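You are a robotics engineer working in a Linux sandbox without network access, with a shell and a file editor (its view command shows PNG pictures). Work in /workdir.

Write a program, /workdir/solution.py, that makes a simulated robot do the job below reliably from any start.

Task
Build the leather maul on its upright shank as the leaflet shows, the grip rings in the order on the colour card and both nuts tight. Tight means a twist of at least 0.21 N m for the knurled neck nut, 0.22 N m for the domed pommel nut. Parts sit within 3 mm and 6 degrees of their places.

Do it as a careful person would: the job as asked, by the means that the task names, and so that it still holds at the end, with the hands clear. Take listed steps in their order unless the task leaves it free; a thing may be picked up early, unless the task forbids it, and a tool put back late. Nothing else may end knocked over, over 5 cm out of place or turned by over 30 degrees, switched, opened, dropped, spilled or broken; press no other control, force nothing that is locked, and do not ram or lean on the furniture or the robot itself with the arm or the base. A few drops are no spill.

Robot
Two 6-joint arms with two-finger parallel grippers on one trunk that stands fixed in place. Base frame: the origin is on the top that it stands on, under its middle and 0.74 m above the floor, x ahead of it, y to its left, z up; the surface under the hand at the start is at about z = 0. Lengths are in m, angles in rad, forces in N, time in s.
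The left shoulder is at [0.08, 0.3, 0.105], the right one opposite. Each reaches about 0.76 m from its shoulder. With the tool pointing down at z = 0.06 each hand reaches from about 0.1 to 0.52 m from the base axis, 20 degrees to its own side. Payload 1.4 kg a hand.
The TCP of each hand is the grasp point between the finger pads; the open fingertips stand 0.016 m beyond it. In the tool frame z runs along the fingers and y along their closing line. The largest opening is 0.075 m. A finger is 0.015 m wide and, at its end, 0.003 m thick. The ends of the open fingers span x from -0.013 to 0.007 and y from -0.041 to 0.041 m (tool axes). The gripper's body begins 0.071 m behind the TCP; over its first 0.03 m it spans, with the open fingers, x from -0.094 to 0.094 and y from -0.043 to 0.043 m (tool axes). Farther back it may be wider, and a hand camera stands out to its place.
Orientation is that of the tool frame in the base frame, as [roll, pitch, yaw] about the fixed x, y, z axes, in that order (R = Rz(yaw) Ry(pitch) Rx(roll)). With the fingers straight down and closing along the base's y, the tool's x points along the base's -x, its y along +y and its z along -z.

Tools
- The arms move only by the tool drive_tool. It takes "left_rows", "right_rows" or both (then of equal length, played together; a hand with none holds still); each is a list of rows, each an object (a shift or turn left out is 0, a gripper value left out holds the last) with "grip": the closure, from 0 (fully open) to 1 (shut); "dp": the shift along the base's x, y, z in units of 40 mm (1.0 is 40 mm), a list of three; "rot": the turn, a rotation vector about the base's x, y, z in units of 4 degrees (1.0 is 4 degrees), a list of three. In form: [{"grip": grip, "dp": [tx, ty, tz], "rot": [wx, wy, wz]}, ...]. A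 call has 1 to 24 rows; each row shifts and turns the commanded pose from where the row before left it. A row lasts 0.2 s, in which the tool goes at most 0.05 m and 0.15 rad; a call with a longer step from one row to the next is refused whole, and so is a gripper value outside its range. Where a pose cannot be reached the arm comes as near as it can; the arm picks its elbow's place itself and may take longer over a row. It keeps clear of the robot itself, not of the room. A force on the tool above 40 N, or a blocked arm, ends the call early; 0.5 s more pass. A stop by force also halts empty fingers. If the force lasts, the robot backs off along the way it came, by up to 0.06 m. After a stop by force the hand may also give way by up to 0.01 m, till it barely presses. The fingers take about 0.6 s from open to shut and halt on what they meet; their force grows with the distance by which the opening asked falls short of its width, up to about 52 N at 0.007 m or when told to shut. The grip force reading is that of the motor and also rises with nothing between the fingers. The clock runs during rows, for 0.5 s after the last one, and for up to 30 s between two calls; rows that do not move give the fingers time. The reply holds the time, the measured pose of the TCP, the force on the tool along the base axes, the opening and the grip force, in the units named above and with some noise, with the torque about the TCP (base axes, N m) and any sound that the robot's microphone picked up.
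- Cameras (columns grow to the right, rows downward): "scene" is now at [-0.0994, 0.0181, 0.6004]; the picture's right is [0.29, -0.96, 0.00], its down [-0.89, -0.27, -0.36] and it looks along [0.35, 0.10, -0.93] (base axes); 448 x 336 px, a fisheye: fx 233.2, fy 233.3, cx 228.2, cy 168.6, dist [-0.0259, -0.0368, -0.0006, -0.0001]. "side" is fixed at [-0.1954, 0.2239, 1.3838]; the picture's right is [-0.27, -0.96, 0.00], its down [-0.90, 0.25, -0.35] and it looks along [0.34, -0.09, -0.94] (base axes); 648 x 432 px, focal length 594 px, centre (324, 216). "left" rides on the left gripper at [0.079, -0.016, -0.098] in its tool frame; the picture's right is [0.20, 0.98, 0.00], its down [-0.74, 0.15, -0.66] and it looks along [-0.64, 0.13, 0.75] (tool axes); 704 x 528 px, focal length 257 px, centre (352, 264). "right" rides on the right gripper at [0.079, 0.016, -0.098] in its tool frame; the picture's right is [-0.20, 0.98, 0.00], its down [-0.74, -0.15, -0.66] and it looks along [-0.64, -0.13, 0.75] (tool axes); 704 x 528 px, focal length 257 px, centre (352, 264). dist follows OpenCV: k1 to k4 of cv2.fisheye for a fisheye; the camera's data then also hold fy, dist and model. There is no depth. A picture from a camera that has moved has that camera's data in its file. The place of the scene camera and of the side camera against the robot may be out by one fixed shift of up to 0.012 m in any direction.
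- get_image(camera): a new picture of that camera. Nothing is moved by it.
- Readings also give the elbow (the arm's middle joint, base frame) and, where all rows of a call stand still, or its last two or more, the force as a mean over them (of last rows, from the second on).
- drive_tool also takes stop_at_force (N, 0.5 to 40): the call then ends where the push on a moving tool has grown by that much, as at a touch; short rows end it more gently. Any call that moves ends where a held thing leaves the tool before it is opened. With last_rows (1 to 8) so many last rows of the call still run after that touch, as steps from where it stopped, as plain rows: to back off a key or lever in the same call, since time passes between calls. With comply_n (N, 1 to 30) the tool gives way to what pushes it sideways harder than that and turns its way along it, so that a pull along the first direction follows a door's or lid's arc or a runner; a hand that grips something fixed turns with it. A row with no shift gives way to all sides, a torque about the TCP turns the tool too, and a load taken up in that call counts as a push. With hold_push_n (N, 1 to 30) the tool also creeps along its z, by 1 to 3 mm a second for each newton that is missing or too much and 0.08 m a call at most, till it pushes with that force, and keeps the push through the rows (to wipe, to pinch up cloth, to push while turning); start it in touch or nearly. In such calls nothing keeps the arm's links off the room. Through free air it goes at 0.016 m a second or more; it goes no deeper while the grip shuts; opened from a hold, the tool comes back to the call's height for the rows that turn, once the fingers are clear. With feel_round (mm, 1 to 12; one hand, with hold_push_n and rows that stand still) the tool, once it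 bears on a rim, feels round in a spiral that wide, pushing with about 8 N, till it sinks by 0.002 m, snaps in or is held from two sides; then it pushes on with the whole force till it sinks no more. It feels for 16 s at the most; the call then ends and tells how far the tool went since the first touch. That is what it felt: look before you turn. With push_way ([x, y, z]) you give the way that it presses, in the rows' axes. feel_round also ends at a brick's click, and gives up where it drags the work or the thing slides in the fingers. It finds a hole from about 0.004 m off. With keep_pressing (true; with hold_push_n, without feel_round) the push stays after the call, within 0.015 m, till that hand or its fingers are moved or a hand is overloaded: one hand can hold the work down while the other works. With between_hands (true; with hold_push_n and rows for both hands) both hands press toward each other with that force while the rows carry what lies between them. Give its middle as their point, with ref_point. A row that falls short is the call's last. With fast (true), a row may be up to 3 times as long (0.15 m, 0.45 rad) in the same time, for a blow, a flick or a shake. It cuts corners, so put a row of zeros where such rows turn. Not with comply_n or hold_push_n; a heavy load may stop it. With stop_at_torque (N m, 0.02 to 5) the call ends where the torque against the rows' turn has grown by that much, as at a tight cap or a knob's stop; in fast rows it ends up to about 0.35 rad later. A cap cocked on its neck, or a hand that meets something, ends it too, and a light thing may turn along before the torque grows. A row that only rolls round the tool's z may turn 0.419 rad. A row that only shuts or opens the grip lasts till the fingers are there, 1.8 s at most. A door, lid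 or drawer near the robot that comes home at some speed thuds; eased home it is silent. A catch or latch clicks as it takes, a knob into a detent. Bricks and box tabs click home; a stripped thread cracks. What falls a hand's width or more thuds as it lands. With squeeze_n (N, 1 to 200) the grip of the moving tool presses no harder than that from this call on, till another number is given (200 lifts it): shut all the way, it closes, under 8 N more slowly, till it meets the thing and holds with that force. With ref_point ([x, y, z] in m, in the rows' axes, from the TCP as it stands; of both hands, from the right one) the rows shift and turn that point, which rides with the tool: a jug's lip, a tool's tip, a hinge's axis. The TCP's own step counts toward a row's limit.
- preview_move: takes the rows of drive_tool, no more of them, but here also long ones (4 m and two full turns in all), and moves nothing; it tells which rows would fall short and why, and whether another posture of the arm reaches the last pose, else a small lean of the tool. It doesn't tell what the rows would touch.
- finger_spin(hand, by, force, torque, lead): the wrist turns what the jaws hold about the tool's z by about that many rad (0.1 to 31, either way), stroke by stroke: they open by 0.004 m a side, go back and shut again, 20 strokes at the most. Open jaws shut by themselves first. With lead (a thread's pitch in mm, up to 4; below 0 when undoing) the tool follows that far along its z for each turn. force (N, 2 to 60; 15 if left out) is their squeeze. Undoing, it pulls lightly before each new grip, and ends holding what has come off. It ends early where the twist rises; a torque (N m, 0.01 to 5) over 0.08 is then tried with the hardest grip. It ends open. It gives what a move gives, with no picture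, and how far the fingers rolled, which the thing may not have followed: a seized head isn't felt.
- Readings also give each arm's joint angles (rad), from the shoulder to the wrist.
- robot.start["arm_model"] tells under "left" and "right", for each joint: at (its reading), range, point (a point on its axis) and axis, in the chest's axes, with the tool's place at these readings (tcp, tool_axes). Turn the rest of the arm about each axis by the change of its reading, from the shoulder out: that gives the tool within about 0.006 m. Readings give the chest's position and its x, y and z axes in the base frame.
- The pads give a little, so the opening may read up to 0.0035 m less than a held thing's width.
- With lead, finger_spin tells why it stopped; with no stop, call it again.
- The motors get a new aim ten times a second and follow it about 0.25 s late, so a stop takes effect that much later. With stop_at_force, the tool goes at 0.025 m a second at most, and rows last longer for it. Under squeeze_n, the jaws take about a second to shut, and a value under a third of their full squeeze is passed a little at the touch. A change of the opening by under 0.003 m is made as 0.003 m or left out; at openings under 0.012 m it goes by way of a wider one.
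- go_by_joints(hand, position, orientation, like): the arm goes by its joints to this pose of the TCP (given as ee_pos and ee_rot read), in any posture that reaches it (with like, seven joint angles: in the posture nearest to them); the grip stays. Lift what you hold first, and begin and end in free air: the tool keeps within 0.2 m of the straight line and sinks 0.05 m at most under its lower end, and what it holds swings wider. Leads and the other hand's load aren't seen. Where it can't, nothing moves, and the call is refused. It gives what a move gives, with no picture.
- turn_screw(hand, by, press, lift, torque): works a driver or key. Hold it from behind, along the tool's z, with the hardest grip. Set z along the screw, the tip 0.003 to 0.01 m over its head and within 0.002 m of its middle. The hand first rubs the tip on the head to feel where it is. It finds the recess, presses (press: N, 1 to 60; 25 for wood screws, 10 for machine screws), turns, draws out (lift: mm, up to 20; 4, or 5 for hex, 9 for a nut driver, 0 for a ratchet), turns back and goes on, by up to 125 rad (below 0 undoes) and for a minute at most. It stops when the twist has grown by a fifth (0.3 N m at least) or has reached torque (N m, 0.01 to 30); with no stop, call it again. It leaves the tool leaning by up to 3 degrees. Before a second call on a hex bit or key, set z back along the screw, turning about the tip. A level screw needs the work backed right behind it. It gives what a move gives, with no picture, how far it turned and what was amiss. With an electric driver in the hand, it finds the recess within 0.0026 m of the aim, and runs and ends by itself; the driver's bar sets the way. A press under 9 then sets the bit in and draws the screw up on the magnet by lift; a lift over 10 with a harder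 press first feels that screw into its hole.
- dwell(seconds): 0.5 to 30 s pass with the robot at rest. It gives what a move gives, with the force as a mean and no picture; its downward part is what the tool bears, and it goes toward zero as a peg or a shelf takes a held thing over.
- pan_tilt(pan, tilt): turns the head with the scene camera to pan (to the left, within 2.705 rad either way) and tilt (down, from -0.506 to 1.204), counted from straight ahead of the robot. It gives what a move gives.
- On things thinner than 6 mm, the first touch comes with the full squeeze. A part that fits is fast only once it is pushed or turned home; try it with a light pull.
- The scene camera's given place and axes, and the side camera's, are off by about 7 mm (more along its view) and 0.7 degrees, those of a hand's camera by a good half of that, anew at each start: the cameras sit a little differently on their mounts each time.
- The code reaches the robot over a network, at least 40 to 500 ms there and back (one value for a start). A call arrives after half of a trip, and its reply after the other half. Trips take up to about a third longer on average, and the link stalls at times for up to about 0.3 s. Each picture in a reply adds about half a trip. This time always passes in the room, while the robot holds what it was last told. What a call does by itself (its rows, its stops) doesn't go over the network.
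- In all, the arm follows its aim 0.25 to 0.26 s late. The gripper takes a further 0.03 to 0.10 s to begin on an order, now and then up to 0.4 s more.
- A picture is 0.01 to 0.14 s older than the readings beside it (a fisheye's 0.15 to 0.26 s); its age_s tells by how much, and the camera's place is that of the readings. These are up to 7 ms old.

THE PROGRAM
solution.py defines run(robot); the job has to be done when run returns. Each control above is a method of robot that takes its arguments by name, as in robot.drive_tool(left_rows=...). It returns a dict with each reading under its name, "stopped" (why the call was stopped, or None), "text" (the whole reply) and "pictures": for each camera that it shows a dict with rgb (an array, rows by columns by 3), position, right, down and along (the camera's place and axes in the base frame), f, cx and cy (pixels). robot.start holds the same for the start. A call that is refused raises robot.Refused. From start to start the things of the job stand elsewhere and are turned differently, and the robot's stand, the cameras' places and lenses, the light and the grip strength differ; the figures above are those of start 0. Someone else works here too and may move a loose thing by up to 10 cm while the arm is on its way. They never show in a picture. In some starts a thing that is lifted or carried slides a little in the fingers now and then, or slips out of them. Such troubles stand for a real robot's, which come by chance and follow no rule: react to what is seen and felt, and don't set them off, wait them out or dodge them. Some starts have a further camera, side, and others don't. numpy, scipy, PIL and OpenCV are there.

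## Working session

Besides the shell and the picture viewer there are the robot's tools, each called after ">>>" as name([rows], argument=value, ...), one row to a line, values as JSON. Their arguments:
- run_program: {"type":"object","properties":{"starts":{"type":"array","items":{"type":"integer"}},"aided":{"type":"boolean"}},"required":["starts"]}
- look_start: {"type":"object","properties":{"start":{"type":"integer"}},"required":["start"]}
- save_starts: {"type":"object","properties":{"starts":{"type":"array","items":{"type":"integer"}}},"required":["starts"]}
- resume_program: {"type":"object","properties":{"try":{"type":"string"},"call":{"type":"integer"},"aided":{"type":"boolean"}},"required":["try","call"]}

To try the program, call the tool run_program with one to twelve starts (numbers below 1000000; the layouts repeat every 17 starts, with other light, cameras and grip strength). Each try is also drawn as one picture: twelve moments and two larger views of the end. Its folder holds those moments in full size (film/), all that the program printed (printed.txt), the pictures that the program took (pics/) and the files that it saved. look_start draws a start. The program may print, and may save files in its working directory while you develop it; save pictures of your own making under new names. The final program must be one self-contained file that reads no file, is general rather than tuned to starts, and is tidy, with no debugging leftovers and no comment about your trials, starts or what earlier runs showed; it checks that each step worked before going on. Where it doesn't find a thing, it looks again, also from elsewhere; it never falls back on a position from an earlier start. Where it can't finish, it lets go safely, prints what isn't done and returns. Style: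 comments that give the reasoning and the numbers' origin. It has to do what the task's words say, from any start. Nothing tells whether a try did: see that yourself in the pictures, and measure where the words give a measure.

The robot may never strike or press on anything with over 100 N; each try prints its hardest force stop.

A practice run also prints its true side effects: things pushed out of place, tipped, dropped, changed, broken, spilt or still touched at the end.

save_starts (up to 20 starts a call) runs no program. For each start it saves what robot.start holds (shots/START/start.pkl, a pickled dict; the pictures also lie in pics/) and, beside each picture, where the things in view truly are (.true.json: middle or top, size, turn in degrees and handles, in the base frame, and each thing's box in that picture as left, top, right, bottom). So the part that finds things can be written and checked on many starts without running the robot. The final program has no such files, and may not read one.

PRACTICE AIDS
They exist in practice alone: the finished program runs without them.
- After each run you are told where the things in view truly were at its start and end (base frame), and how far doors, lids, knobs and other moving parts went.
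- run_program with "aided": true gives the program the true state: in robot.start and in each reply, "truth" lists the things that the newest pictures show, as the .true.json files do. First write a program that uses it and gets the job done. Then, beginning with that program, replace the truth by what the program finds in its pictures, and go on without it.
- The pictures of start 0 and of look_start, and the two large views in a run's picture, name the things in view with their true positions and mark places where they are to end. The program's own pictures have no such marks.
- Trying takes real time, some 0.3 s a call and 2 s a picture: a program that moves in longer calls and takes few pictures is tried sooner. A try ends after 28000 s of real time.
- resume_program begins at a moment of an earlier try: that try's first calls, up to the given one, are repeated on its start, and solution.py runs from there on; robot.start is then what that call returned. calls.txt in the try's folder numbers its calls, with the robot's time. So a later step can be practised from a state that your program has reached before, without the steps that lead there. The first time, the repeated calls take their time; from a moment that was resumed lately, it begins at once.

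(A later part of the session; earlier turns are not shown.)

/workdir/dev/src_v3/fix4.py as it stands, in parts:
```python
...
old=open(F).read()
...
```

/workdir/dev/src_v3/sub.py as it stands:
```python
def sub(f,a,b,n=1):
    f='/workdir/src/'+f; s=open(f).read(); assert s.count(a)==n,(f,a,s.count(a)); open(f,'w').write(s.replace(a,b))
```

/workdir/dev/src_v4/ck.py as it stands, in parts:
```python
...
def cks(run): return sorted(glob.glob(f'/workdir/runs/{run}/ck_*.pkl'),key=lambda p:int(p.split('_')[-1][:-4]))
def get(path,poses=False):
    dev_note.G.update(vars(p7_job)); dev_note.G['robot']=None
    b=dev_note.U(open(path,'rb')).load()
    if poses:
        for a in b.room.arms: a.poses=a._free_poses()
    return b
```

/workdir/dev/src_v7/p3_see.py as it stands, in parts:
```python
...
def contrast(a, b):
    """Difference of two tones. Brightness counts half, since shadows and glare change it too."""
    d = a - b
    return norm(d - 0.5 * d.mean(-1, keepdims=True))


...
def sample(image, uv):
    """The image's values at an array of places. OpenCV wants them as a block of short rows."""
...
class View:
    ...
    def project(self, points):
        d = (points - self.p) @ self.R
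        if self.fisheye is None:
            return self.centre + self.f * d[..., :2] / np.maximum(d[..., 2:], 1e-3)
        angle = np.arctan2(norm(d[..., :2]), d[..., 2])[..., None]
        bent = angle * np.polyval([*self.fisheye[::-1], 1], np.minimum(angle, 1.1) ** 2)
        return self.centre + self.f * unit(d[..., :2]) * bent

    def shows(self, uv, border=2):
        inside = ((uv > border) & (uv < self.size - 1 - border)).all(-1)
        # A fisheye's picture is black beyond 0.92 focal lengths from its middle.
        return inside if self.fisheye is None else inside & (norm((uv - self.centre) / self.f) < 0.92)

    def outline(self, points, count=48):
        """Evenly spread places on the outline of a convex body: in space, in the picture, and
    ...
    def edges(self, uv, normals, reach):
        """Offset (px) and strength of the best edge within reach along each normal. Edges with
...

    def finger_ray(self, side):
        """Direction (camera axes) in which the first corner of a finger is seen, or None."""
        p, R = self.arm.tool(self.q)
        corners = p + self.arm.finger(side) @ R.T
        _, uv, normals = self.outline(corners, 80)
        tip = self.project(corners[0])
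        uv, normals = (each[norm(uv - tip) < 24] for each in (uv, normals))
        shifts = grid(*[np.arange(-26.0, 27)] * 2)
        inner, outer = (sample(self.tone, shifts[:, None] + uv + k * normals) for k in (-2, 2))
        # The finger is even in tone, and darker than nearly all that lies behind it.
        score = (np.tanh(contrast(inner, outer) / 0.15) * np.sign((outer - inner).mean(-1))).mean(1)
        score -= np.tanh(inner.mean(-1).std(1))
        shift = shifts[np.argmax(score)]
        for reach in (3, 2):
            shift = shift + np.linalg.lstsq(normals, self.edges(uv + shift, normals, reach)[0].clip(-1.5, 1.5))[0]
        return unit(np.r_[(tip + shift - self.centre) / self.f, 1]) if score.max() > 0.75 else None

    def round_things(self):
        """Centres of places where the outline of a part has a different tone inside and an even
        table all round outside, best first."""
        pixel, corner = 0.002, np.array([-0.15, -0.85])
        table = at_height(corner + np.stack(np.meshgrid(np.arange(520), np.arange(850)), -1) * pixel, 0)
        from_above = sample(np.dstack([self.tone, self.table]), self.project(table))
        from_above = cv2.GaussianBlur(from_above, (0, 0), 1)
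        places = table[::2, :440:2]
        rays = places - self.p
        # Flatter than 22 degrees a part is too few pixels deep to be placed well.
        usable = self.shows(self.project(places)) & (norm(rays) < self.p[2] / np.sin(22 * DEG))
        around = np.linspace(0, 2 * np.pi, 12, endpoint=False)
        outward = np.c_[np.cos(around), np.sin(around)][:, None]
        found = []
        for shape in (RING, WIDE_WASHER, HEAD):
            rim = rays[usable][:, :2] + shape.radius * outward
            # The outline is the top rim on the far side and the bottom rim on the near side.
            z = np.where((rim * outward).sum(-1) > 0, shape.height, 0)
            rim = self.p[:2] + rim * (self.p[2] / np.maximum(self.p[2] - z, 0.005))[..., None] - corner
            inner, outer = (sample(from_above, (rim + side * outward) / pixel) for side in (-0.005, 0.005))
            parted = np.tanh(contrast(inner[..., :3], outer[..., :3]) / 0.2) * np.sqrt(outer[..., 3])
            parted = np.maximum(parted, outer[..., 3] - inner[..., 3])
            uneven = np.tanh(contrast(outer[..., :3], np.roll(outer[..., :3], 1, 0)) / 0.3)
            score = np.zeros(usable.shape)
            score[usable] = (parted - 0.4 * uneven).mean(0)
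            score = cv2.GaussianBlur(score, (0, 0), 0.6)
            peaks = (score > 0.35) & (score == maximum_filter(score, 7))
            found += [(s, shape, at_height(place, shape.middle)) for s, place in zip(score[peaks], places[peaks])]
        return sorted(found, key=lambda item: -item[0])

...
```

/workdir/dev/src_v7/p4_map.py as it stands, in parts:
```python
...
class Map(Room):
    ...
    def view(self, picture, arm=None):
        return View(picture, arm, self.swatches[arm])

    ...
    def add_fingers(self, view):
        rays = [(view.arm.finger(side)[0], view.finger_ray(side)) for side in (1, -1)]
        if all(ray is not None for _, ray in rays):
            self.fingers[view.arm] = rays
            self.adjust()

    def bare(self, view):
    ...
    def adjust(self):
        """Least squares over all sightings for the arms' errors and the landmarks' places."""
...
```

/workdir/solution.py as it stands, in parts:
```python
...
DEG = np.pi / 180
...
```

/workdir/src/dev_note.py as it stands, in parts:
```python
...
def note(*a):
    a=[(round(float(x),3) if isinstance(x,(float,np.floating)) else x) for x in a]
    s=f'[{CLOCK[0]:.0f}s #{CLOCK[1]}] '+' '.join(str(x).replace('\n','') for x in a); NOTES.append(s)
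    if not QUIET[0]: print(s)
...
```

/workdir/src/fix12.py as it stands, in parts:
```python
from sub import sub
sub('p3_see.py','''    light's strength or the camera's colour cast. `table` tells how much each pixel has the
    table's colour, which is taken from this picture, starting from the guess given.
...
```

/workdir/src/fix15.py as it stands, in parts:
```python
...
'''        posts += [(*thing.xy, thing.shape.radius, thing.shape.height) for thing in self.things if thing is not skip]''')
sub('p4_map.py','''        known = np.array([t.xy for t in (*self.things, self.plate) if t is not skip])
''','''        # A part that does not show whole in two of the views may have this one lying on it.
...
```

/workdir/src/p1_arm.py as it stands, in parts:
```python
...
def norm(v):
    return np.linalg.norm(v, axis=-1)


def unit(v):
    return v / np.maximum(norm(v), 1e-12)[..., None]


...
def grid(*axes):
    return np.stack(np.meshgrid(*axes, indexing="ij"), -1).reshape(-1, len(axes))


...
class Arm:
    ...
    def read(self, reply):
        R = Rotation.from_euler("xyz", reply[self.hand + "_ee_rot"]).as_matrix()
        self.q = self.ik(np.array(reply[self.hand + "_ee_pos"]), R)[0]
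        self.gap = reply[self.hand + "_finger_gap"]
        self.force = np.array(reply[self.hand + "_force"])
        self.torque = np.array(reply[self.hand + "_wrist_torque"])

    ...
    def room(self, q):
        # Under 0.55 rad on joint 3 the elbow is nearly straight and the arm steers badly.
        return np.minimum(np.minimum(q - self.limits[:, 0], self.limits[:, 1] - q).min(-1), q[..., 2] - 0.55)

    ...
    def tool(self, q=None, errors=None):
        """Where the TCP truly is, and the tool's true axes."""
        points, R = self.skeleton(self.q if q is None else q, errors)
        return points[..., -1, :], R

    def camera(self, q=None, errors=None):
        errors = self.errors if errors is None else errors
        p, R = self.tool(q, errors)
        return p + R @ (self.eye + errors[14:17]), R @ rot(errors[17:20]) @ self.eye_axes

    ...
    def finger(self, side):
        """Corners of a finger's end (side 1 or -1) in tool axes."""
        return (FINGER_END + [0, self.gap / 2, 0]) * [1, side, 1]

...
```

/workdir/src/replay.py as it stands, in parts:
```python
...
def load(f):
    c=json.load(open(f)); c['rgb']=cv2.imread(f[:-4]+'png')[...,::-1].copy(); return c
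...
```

```bash
cd /workdir/src; export OMP_NUM_THREADS=1; cp -r /workdir/src /workdir/dev/src_v8; cat > fix16.py <<'E'
from sub import sub
s=open('p3_see.py').read()
a=s.index('    def finger_ray(self, side):'); b=s.index('    def round_things(self):')
new='''    def finger_rays(self):
        """Directions (camera axes) in which the first corners of the two fingers are seen, or None."""
        p, R = self.arm.tool(self.q)
        shifts = grid(*[np.arange(-26.0, 27)] * 2)
        tips, outlines, scores = [], [], []
        for side in (1, -1):
            corners = p + self.arm.finger(side) @ R.T
            _, uv, normals = self.outline(corners, 80)
            tips.append(self.project(corners[0]))
            uv, normals = (each[norm(uv - tips[-1]) < 24] for each in (uv, normals))
            outlines.append((uv, normals))
            inner, outer = (sample(self.tone, shifts[:, None] + uv + k * normals) for k in (-2, 2))
            # The finger is even in tone, and darker than nearly all that lies behind it.
            score = (np.tanh(contrast(inner, outer) / 0.15) * np.sign((outer - inner).mean(-1))).mean(1)
            scores.append(score - np.tanh(inner.mean(-1).std(1)))
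        # A pad that mirrors the table hardly shows. But the camera's roll is known to 0.35 degrees,
        # so across the line that joins them both tips are off alike, to about a pixel.
        across = shifts @ (unit(tips[0] - tips[1])[::-1] * [1, -1])
        together = (scores[0][:, None] + scores[1]) / 2 - ((across[:, None] - across) / 10) ** 2
        rays = []
        for tip, (uv, normals), k in zip(tips, outlines, np.unravel_index(together.argmax(), together.shape)):
            shift = shifts[k]
            for reach in (3, 2):
                shift = shift + np.linalg.lstsq(normals, self.edges(uv + shift, normals, reach)[0].clip(-1.5, 1.5))[0]
            rays.append(unit(np.r_[(tip + shift - self.centre) / self.f, 1]))
        self.finger_score = together.max()  # dev
        return rays if together.max() > 0.55 else None

'''
open('p3_see.py','w').write(s[:a]+new+s[b:])
sub('p4_map.py','''        rays = [(view.arm.finger(side)[0], view.finger_ray(side)) for side in (1, -1)]
        if all(ray is not None for _, ray in rays):
            self.fingers[view.arm] = rays
            self.adjust()
''','''        """The fingers show where the camera sits on the hand. The second round draws them to the right scale."""
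        for _ in range(2):
            rays = view.finger_rays()
            note('finger score', view.finger_score)  # dev
            if rays:
                self.fingers[view.arm] = [(view.arm.finger(side)[0], ray) for side, ray in zip((1, -1), rays)]
                self.adjust()
                view.p, view.R = view.arm.camera(view.q)
''')
E
python3 fix16.py; cat > t66.py <<'E'
from ck import *
import cv2
np.set_printoptions(precision=1,suppress=True,linewidth=220)
M=pickle.load(open('/tmp/medians.pkl','rb'))
tiles=[]
for (run,hand),p in M.items():
    b=get(cks(run)[0]); room=b.room; arm=room.arms[hand=='right']; old=arm.errors.copy(); arm.gap=0.075
    room.fingers[arm]=[]; room.adjust(); room.adjust(); pre=arm.errors.copy()
    v=room.view(p,arm); sc=[]
    room.add_fingers(v)
    e=arm.errors
    print(run[4:],hand[0],f'{v.finger_score:.2f}','pre',pre[14:17]*1e3,'new',e[14:17]*1e3,e[17:20]/DEG,'old',old[14:17]*1e3,old[17:20]/DEG)
    im=cv2.resize(p['rgb'],None,fx=4,fy=4,interpolation=cv2.INTER_CUBIC)
    P,R=arm.tool(v.q)
    for side in (1,-1):
        for x in v.outline(P+arm.finger(side)@R.T,60)[1]: cv2.circle(im,tuple(np.int32((x+.5)*4)),1,(255,0,0),-1)
    if run[-3:] in('231','233','238','221','228','232') and hand=='right': tiles.append(im[780:1180,1000:1850])
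cv2.imwrite('/workdir/view/a.png',np.vstack([np.hstack(tiles[i:i+2]) for i in(0,2,4)])[...,::-1]); print('ok')
E
python3 t66.py 2>&1| cut -c1-170
```

```text
[0s #0] finger score 0.952
[0s #0] finger score 0.952
start219 l 0.95 pre [ 5.9  0.7 -2.6] new [ 4.4 -0.3 -6.1] [ 0.1  0.1 -0.2] old [ 4.4 -0.2 -6.1] [ 0.1  0.1 -0.1]
[0s #0] finger score 0.888
[0s #0] finger score 0.878
start219 r 0.88 pre [-2.3 -2.2 -0.3] new [-2.1 -2.   1.3] [ 0.4  0.1 -0.1] old [-2.1 -2.   1.3] [ 0.4  0.1 -0.1]
[0s #0] finger score 0.896
[0s #0] finger score 0.919
start220 l 0.92 pre [-0.3 -1.3 -4.3] new [ 1.3 -2.4  0.9] [-0.4 -0.1 -0.1] old [ 1.3 -2.4  0.9] [-0.4 -0.1 -0.1]
[0s #0] finger score 0.883
[0s #0] finger score 0.886
start220 r 0.89 pre [-1.7  4.2  2.9] new [-2.5  3.5  1.6] [-0.  -0.2 -0. ] old [-2.5  3.6  1.6] [-0.  -0.2  0. ]
[0s #0] finger score 0.937
[0s #0] finger score 0.94
start221 l 0.94 pre [-1.2 -3.9 -7. ] new [-0.5 -3.9 -4.1] [-0.3  0.6  0.2] old [-0.4 -3.8 -4.2] [-0.3  0.6  0.2]
[0s #0] finger score 0.846
[0s #0] finger score 0.841
start221 r 0.84 pre [ 0.2 -1.3 -6.1] new [ 1.9 -0.2 -2.4] [-0.2  0.2  0.2] old [ 0.2 -1.3 -6.1] [-0.2  0.2  0. ]
[0s #0] finger score 0.93
[0s #0] finger score 0.932
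start222 l 0.93 pre [-1.3 -0.9  2.4] new [-1.1 -1.2  3.3] [0.1 0.4 0. ] old [-1.1 -1.2  3.3] [0.1 0.4 0. ]
[0s #0] finger score 0.878
[0s #0] finger score 0.879
start222 r 0.88 pre [ 0.4  0.5 -0.2] new [-1.1  0.4 -2.2] [0.2 0.4 0.1] old [-1.1  0.5 -2.2] [0.2 0.4 0.1]
[0s #0] finger score 0.944
[0s #0] finger score 0.95
start223 l 0.95 pre [ 0.3  3.  -4.4] new [2.4 3.3 0.5] [0.5 0.  0.1] old [2.4 3.3 0.6] [0.5 0.  0.1]
[0s #0] finger score 0.895
[0s #0] finger score 0.891
start223 r 0.89 pre [  3.6   1.3 -11.5] new [ 5.2  1.1 -8.5] [ 0.5  0.1 -0.1] old [ 5.2  1.2 -8.5] [ 0.5  0.1 -0. ]
[0s #0] finger score 0.93
[0s #0] finger score 0.933
start224 l 0.93 pre [ 1.3 -1.9 -3.1] new [ 1.9 -1.9 -1.4] [-0.4  0.1  0.1] old [ 1.9 -1.9 -1.4] [-0.4  0.1  0.1]
[0s #0] finger score 0.911
[0s #0] finger score 0.907
start224 r 0.91 pre [-10.1   0.    4.5] new [-9.2  0.5  7.2] [0.3 0.  0.1] old [-9.2  0.4  7.2] [0.3 0.  0.1]
[0s #0] finger score 0.852
[0s #0] finger score 0.852
start225 l 0.85 pre [ 2.4 -1.7 -2.5] new [ 1.7 -2.9 -2.9] [-0.   0.2 -0.1] old [ 1.7 -2.8 -2.9] [-0.   0.2 -0.1]
[0s #0] finger score 0.847
[0s #0] finger score 0.856
start225 r 0.86 pre [ 2.5 -0.3 -6.1] new [ 3.1 -0.  -4.7] [-0.1 -0.4  0. ] old [ 3.2 -0.1 -4.6] [-0.1 -0.4  0. ]
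[0s #0] finger score 0.916
[0s #0] finger score 0.922
start226 l 0.92 pre [-5.1 -0.   0.2] new [-4.4  0.5  3.3] [-0.3 -0.3  0.2] old [-4.4  0.5  3.3] [-0.3 -0.3  0.2]
[0s #0] finger score 0.856
[0s #0] finger score 0.868
start226 r 0.87 pre [-1.3 -1.9 -4.3] new [-1.  -2.8 -2.1] [0.2 0.1 0. ] old [-1.1 -2.8 -2.1] [0.2 0.1 0. ]
[0s #0] finger score 0.915
[0s #0] finger score 0.911
start227 l 0.91 pre [ 3.2  3.2 -6.4] new [ 2.4  2.6 -7.5] [ 0.1  0.3 -0.2] old [ 2.4  2.6 -7.5] [ 0.1  0.3 -0.2]
[0s #0] finger score 0.908
[0s #0] finger score 0.913
start227 r 0.91 pre [1.3 1.9 5.5] new [1.7 2.3 7.2] [ 0.5 -0.1  0. ] old [1.6 2.3 7.2] [ 0.5 -0.1  0. ]
[0s #0] finger score 0.935
[0s #0] finger score 0.93
start228 l 0.93 pre [ 3.5  1.2 -8.9] new [ 3.6 -0.8 -6.5] [-0.4 -0.  -0.4] old [ 3.6 -0.7 -6.5] [-0.4 -0.  -0.3]
[0s #0] finger score 0.746
[0s #0] finger score 0.746
start228 r 0.75 pre [1.5 2.4 4.8] new [ 1.4 -0.1  4.1] [ 0.   0.3 -1. ] old [1.5 2.4 4.8] [-0.   0.3 -0. ]
[0s #0] finger score 0.936
[0s #0] finger score 0.936
start229 l 0.94 pre [-1.1 -1.2  3.5] new [-2.5 -0.4  1.9] [ 0.2 -0.2  0.1] old [-2.6 -0.5  1.9] [ 0.2 -0.2  0.1]
[0s #0] finger score 0.856
[0s #0] finger score 0.852
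start229 r 0.85 pre [ 0.3 -1.7 -3.3] new [ 1.2 -0.7 -1.3] [0.3 0.  0.1] old [ 1.3 -0.8 -1.2] [0.3 0.  0.1]
[0s #0] finger score 0.959
[0s #0] finger score 0.958
start230 l 0.96 pre [-1.5 -1.   3.3] new [-1.1 -1.6  5.8] [-0.   0.3  0.1] old [-1.  -1.6  5.8] [-0.   0.3  0.1]
[0s #0] finger score 0.813
[0s #0] finger score 0.819
start230 r 0.82 pre [-1.   1.4  2. ] new [-1.6  0.1 -0.5] [ 0.2  0.4 -0.1] old [-1.6  0.2 -0.5] [ 0.2  0.4 -0.1]
[0s #0] finger score 0.897
[0s #0] finger score 0.899
start231 l 0.90 pre [-8.9 -3.9 -1.3] new [-6.2 -3.4  5.2] [-0.2  0.2  0.2] old [-6.2 -3.5  5.1] [-0.2  0.1  0.2]
[0s #0] finger score 0.788
[0s #0] finger score 0.773
start231 r 0.77 pre [  1.5   0.2 -11.6] new [ 5.1  1.8 -6.5] [ 0.  -0.8  0.1] old [ 7.2 -4.5 -0.9] [ 0.1 -0.7 -2.1]
[0s #0] finger score 0.929
[0s #0] finger score 0.904
start232 l 0.90 pre [1.9 1.7 2.2] new [3.6 1.5 5.7] [ 0.1  0.3 -0.1] old [3.6 1.6 5.6] [ 0.1  0.3 -0. ]
[0s #0] finger score 0.873
[0s #0] finger score 0.871
start232 r 0.87 pre [-9.2 -4.1  4.6] new [-7.3 -3.3  8. ] [0.1 0.1 0.1] old [-7.2 -3.3  8.1] [0.1 0.1 0.1]
[0s #0] finger score 0.968
[0s #0] finger score 0.966
start233 l 0.97 pre [-6.6  4.8 -4.4] new [-3.7  3.8  1.5] [-0.2  0.1 -0.1] old [-3.7  3.8  1.6] [-0.2  0.1 -0.1]
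[0s #0] finger score 0.859
[0s #0] finger score 0.862
start233 r 0.86 pre [4.3 7.4 3.2] new [2.8 6.7 1.5] [ 0.   0.4 -0.3] old [3.6 2.5 6.3] [ 0.3  0.6 -2.1]
[0s #0] finger score 0.92
[0s #0] finger score 0.921
start234 l 0.92 pre [-6.8  3.8  0.6] new [-4.4  2.8  3.5] [ 0.2 -0.1 -0.3] old [-4.3  2.8  3.5] [ 0.2 -0.1 -0.3]
[0s #0] finger score 0.906
[0s #0] finger score 0.903
start234 r 0.90 pre [ 7.3 -0.4 -1.3] new [ 7.2  0.2 -1.3] [-0.   0.1 -0. ] old [ 7.2  0.2 -1.2] [-0.   0.1 -0. ]
[0s #0] finger score 0.883
[0s #0] finger score 0.881
start235 l 0.88 pre [ 0.3 -0.9 -2.1] new [ 1.3 -0.2 -0.3] [-0.2 -0.4  0.1] old [ 1.4 -0.2 -0.3] [-0.2 -0.4  0.1]
[0s #0] finger score 0.891
[0s #0] finger score 0.885
start235 r 0.88 pre [-0.6  1.2 -0.9] new [-1.4  2.7 -1.2] [0.6 0.4 0.1] old [-1.4  2.7 -1.2] [0.6 0.4 0.1]
[0s #0] finger score 0.905
[0s #0] finger score 0.911
start236 l 0.91 pre [ 2.9 -3.5  1.8] new [ 2.  -4.7  0. ] [ 0.1 -0.2 -0.1] old [ 2.1 -4.7  0.1] [ 0.1 -0.2 -0.1]
[0s #0] finger score 0.84
[0s #0] finger score 0.847
start236 r 0.85 pre [  4.5  -4.  -12. ] new [  3.4  -3.5 -13. ] [ 0. -0. -0.] old [  3.4  -3.5 -13. ] [ 0. -0. -0.]
[0s #0] finger score 0.915
[0s #0] finger score 0.92
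start237 l 0.92 pre [ 1.2  2.  -6.1] new [-0.3  2.  -7.4] [ 0.3 -0.1 -0.1] old [-0.4  1.9 -7.4] [ 0.3 -0.1 -0.1]
[0s #0] finger score 0.92
[0s #0] finger score 0.925
start237 r 0.93 pre [-3.8 -1.2 -3. ] new [-3.2 -2.3 -1.8] [-0.1 -0.1 -0.1] old [-3.2 -2.2 -1.7] [-0.1 -0.1 -0.1]
[0s #0] finger score 0.919
[0s #0] finger score 0.917
start238 l 0.92 pre [ 0.6 -2.9  0.5] new [ 1.9 -1.9  2. ] [-0.  -0.6  0.1] old [ 1.9 -2.   2. ] [-0.  -0.6  0.1]
[0s #0] finger score 0.831
[0s #0] finger score 0.818
start238 r 0.82 pre [ 7.2  2.7 -9.4] new [ 7.6  3.3 -9. ] [-0.   0.6 -0. ] old [10.1 -4.9 -2.8] [-0.3  0.6 -3.1]
[0s #0] finger score 0.918
[0s #0] finger score 0.935
start239 l 0.94 pre [-6.   0.9 -3.8] new [-4.2  1.1  0.2] [ 0.6 -0.1  0.2] old [-4.1  1.1  0.2] [ 0.6 -0.1  0.1]
[0s #0] finger score 0.858
[0s #0] finger score 0.854
start239 r 0.85 pre [ 1.7 -2.2 -0.9] new [ 1.8 -2.4 -0.2] [-0.2  0.2 -0. ] old [ 1.8 -2.4 -0.2] [-0.2  0.2 -0. ]
[0s #0] finger score 0.944
[0s #0] finger score 0.941
start240 l 0.94 pre [-1.4  6.  -3.7] new [-0.8  5.6  1.4] [-0.1  0.5 -0.1] old [-0.9  5.7  1.5] [-0.1  0.5 -0.1]
[0s #0] finger score 0.922
[0s #0] finger score 0.911
start240 r 0.91 pre [ 2.4  1.2 -3.4] new [ 3.1  2.3 -2.6] [ 0.3 -0.3 -0.1] old [ 3.2  2.2 -2.5] [ 0.3 -0.3 -0.2]
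[0s #0] finger score 0.935
[0s #0] finger score 0.935
start241 l 0.94 pre [-2.6 -2.4 -2.1] new [-2.4 -2.6 -0.7] [-0.1  0.2  0.1] old [-2.4 -2.6 -0.7] [-0.1  0.2  0.1]
[0s #0] finger score 0.82
[0s #0] finger score 0.817
start241 r 0.82 pre [ 1.6 -0.6 -2.3] new [3.5 0.5 0.9] [0.5 0.2 0.2] old [3.5 0.5 0.9] [0.5 0.2 0.2]
[0s #0] finger score 0.928
[0s #0] finger score 0.928
start242 l 0.93 pre [ 4.9  0.8 -2. ] new [ 5.5  0.3 -0. ] [-0.1  0.1  0. ] old [5.5 0.3 0. ] [-0.1  0.1  0. ]
[0s #0] finger score 0.892
[0s #0] finger score 0.877
start242 r 0.88 pre [-13.8   0.2   4. ] new [-12.   -0.8   7.9] [-0.1  0.2 -0.3] old [-12.   -0.7   7.8] [-0.1  0.2 -0.2]
ok
```

View /workdir/view/a.png

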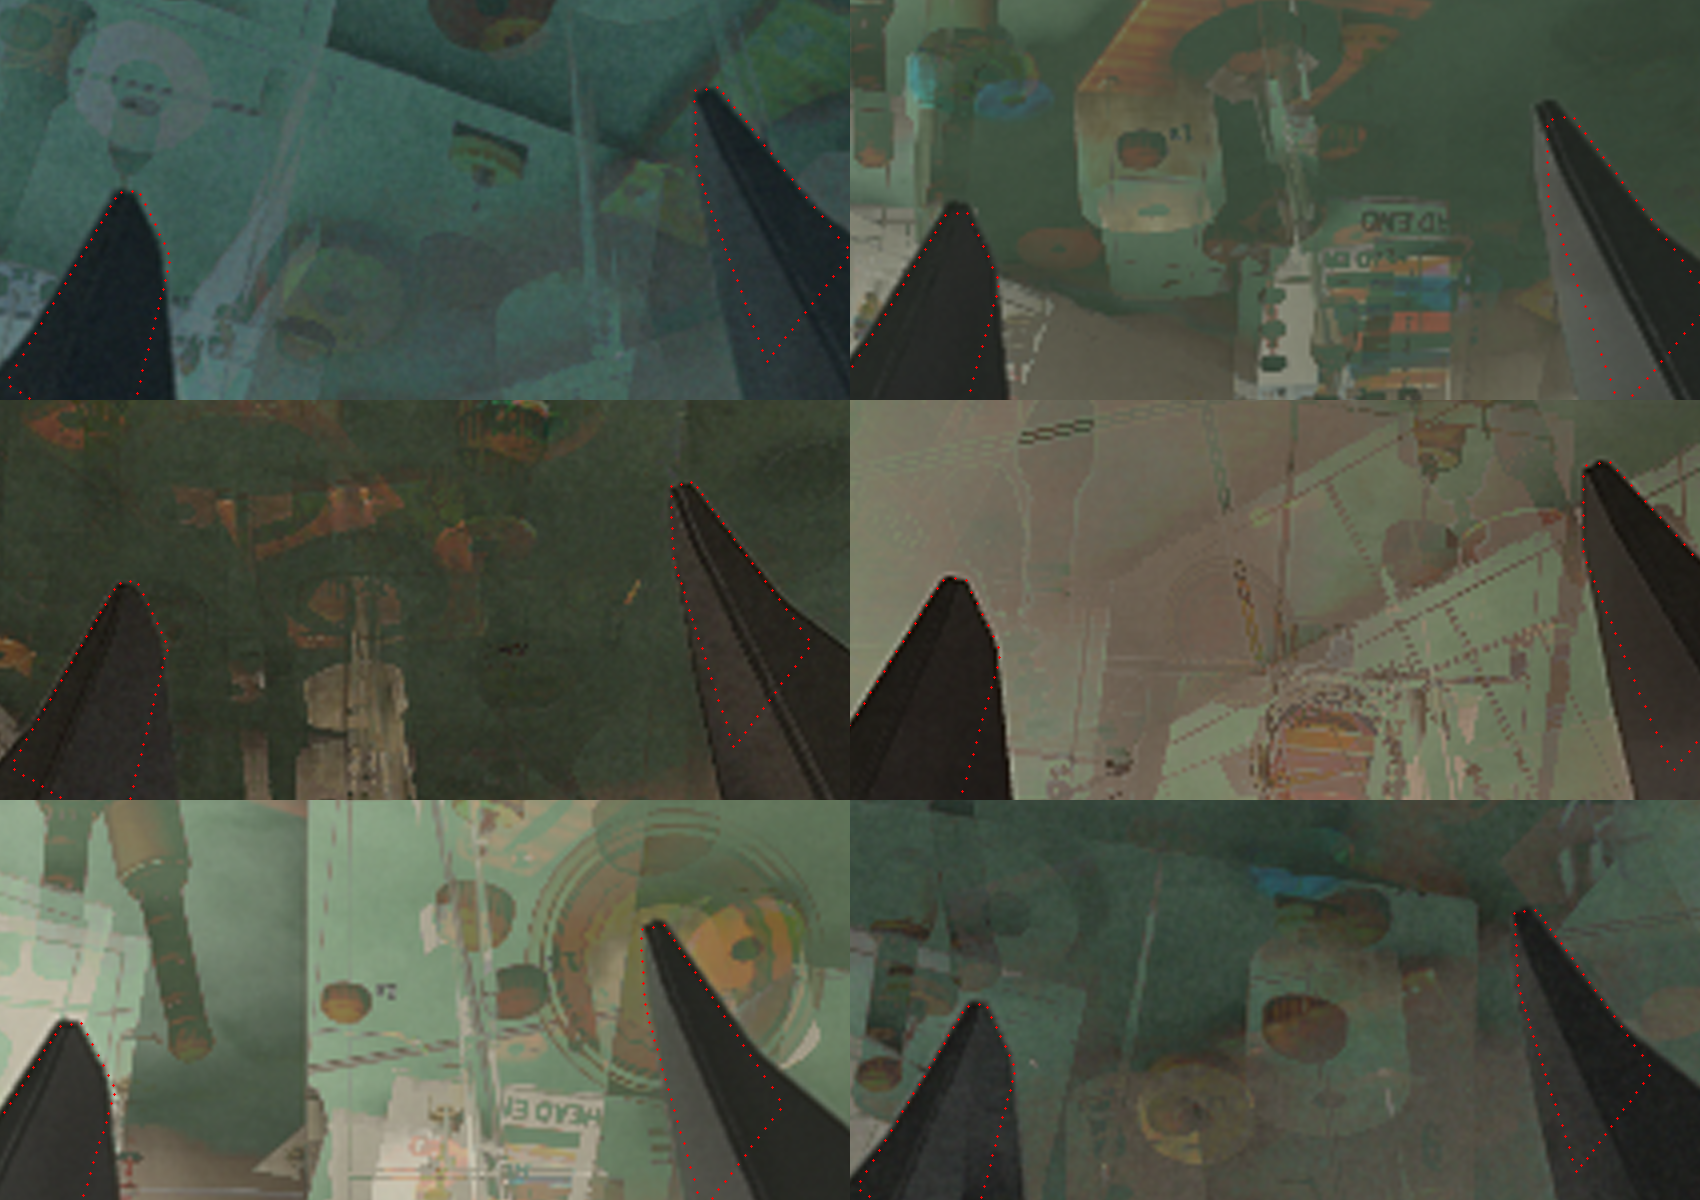

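```bash
cd /workdir/src; export OMP_NUM_THREADS=1; cat > fix17.py <<'E'
from sub import sub
sub('p4_map.py','''        """The fingers show where the camera sits on the hand. The second round draws them to the right scale."""
        for _ in range(2):
            rays = view.finger_rays()
            note('finger score', view.finger_score)  # dev
            if rays:
                self.fingers[view.arm] = [(view.arm.finger(side)[0], ray) for side, ray in zip((1, -1), rays)]
                self.adjust()
                view.p, view.R = view.arm.camera(view.q)
''','''        """The fingers show where the camera sits on the hand."""
        self.fingers[view.arm] = [(view.arm.finger(side)[0], ray) for side, ray in zip((1, -1), view.finger_rays())]
        self.adjust()
        note('finger score', view.finger_score, view.arm.errors[14:17] * 1e3, view.arm.errors[17:] / DEG)  # dev
''')
sub('p3_see.py','''            # The finger is even in tone, and darker than nearly all that lies behind it.
            score = (np.tanh(contrast(inner, outer) / 0.15) * np.sign((outer - inner).mean(-1))).mean(1)
            scores.append(score - np.tanh(inner.mean(-1).std(1)))
''','''            # The finger is darker than nearly all that lies behind it, unless its pad gleams.
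            scores.append((np.tanh(contrast(inner, outer) / 0.15) * np.where((outer - inner).mean(-1) > 0, 1, 0.5)).mean(1))
''')
sub('p3_see.py','''        return rays if together.max() > 0.55 else None''','''        return rays if together.max() > 0.7 else []''')
sub('p3_see.py','''two fingers are seen, or None."""''','''two fingers are seen; empty if they are not."""''')
E
python3 fix17.py; sed -i "s/^    print(run/    (abs(e[14:17]-old[14:17]).max()>.0004 or v.finger_score<.88) and print(run/" t66.py; python3 t66.py 2>&1| grep -v 'finger score' | cut -c1-170
```

```text
start221 r 0.95 pre [ 0.2 -1.3 -6.1] new [ 2.  -0.2 -2.4] [-0.2  0.2  0.1] old [ 0.2 -1.3 -6.1] [-0.2  0.2  0. ]
start228 r 0.89 pre [1.5 2.4 4.8] new [0.9 1.9 2.1] [-0.1  0.3 -0.2] old [1.5 2.4 4.8] [-0.   0.3 -0. ]
start231 r 0.91 pre [  1.5   0.2 -11.6] new [ 5.2  1.8 -6.4] [ 0.  -0.8  0.1] old [ 7.2 -4.5 -0.9] [ 0.1 -0.7 -2.1]
start233 r 0.99 pre [4.3 7.4 3.2] new [2.7 6.9 1.4] [ 0.   0.4 -0.3] old [3.6 2.5 6.3] [ 0.3  0.6 -2.1]
start238 r 0.96 pre [ 7.2  2.7 -9.4] new [ 7.6  3.3 -9. ] [-0.   0.6 -0.1] old [10.1 -4.9 -2.8] [-0.3  0.6 -3.1]
ok
```

```bash
cd /workdir/src; export OMP_NUM_THREADS=1; python3 - <<'E'
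import pickle,numpy as np
log=pickle.load(open('../runs/055_start238/log.pkl','rb'))
for i,(n,kw,r) in enumerate(log):
    if r.get('stopped') and 'forc' in r['stopped'] and np.linalg.norm(r['right_force'])>20 or '41' in str(r.get('stopped')): print(i,n,r['stopped'][:200],r['right_ee_pos'],r['right_force'],{k:v for k,v in kw.items() if 'rows' not in k})
E
grep -n -i "trouble\|fault\|does not\|do not" ../runs/055_start238/notes.txt | cut -c1-140 | head -40
```

```text
887 drive_tool stopped in row 9 (right hand): the force on the tool passed its limit at 41 N (the readings are from after the stop); the commanded pose is now the measured one [0.1439, -0.311, 0.0132] [-0.9, -0.3, 0.8] {}
72:[313s #164] TROUBLE the fingers do not get down beside the neck nut
142:[680s #363] TROUBLE the fingers do not get down beside the ring
147:[704s #376] TROUBLE the fingers do not get down beside the ring
152:[721s #386] TROUBLE the fingers do not get down beside the ring
176:[785s #426] TROUBLE the fingers do not get down beside the ring
200:[853s #467] TROUBLE the fingers do not get down beside the ring
205:[875s #477] TROUBLE the fingers do not get down beside the ring
229:[943s #517] TROUBLE the fingers do not get down beside the ring
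234:[964s #529] TROUBLE the fingers do not get down beside the ring
239:[981s #539] TROUBLE the fingers do not get down beside the ring
244:[998s #548] TROUBLE the fingers do not get down beside the ring
249:[1015s #557] TROUBLE the fingers do not get down beside the ring
254:[1034s #567] TROUBLE the fingers do not get down beside the ring
259:[1053s #577] TROUBLE the fingers do not get down beside the ring
301:[1181s #655] TROUBLE the ring is no longer where it was
335:[1269s #704] TROUBLE the ring does not go on the shank
431:[1607s #877] TROUBLE the fingers do not get down beside the small washer
437:[1632s #887] TROUBLE the right arm was stopped (stopped in row 9 (right hand): the force on the tool passed its limit at 41 N (the readi
459:[1723s #934] TROUBLE the fingers do not get down beside the small washer
493:[1802s #983] TROUBLE the small washer does not go on the shank
572:[2082s #1127] TROUBLE the pommel nut does not go on the shank
```

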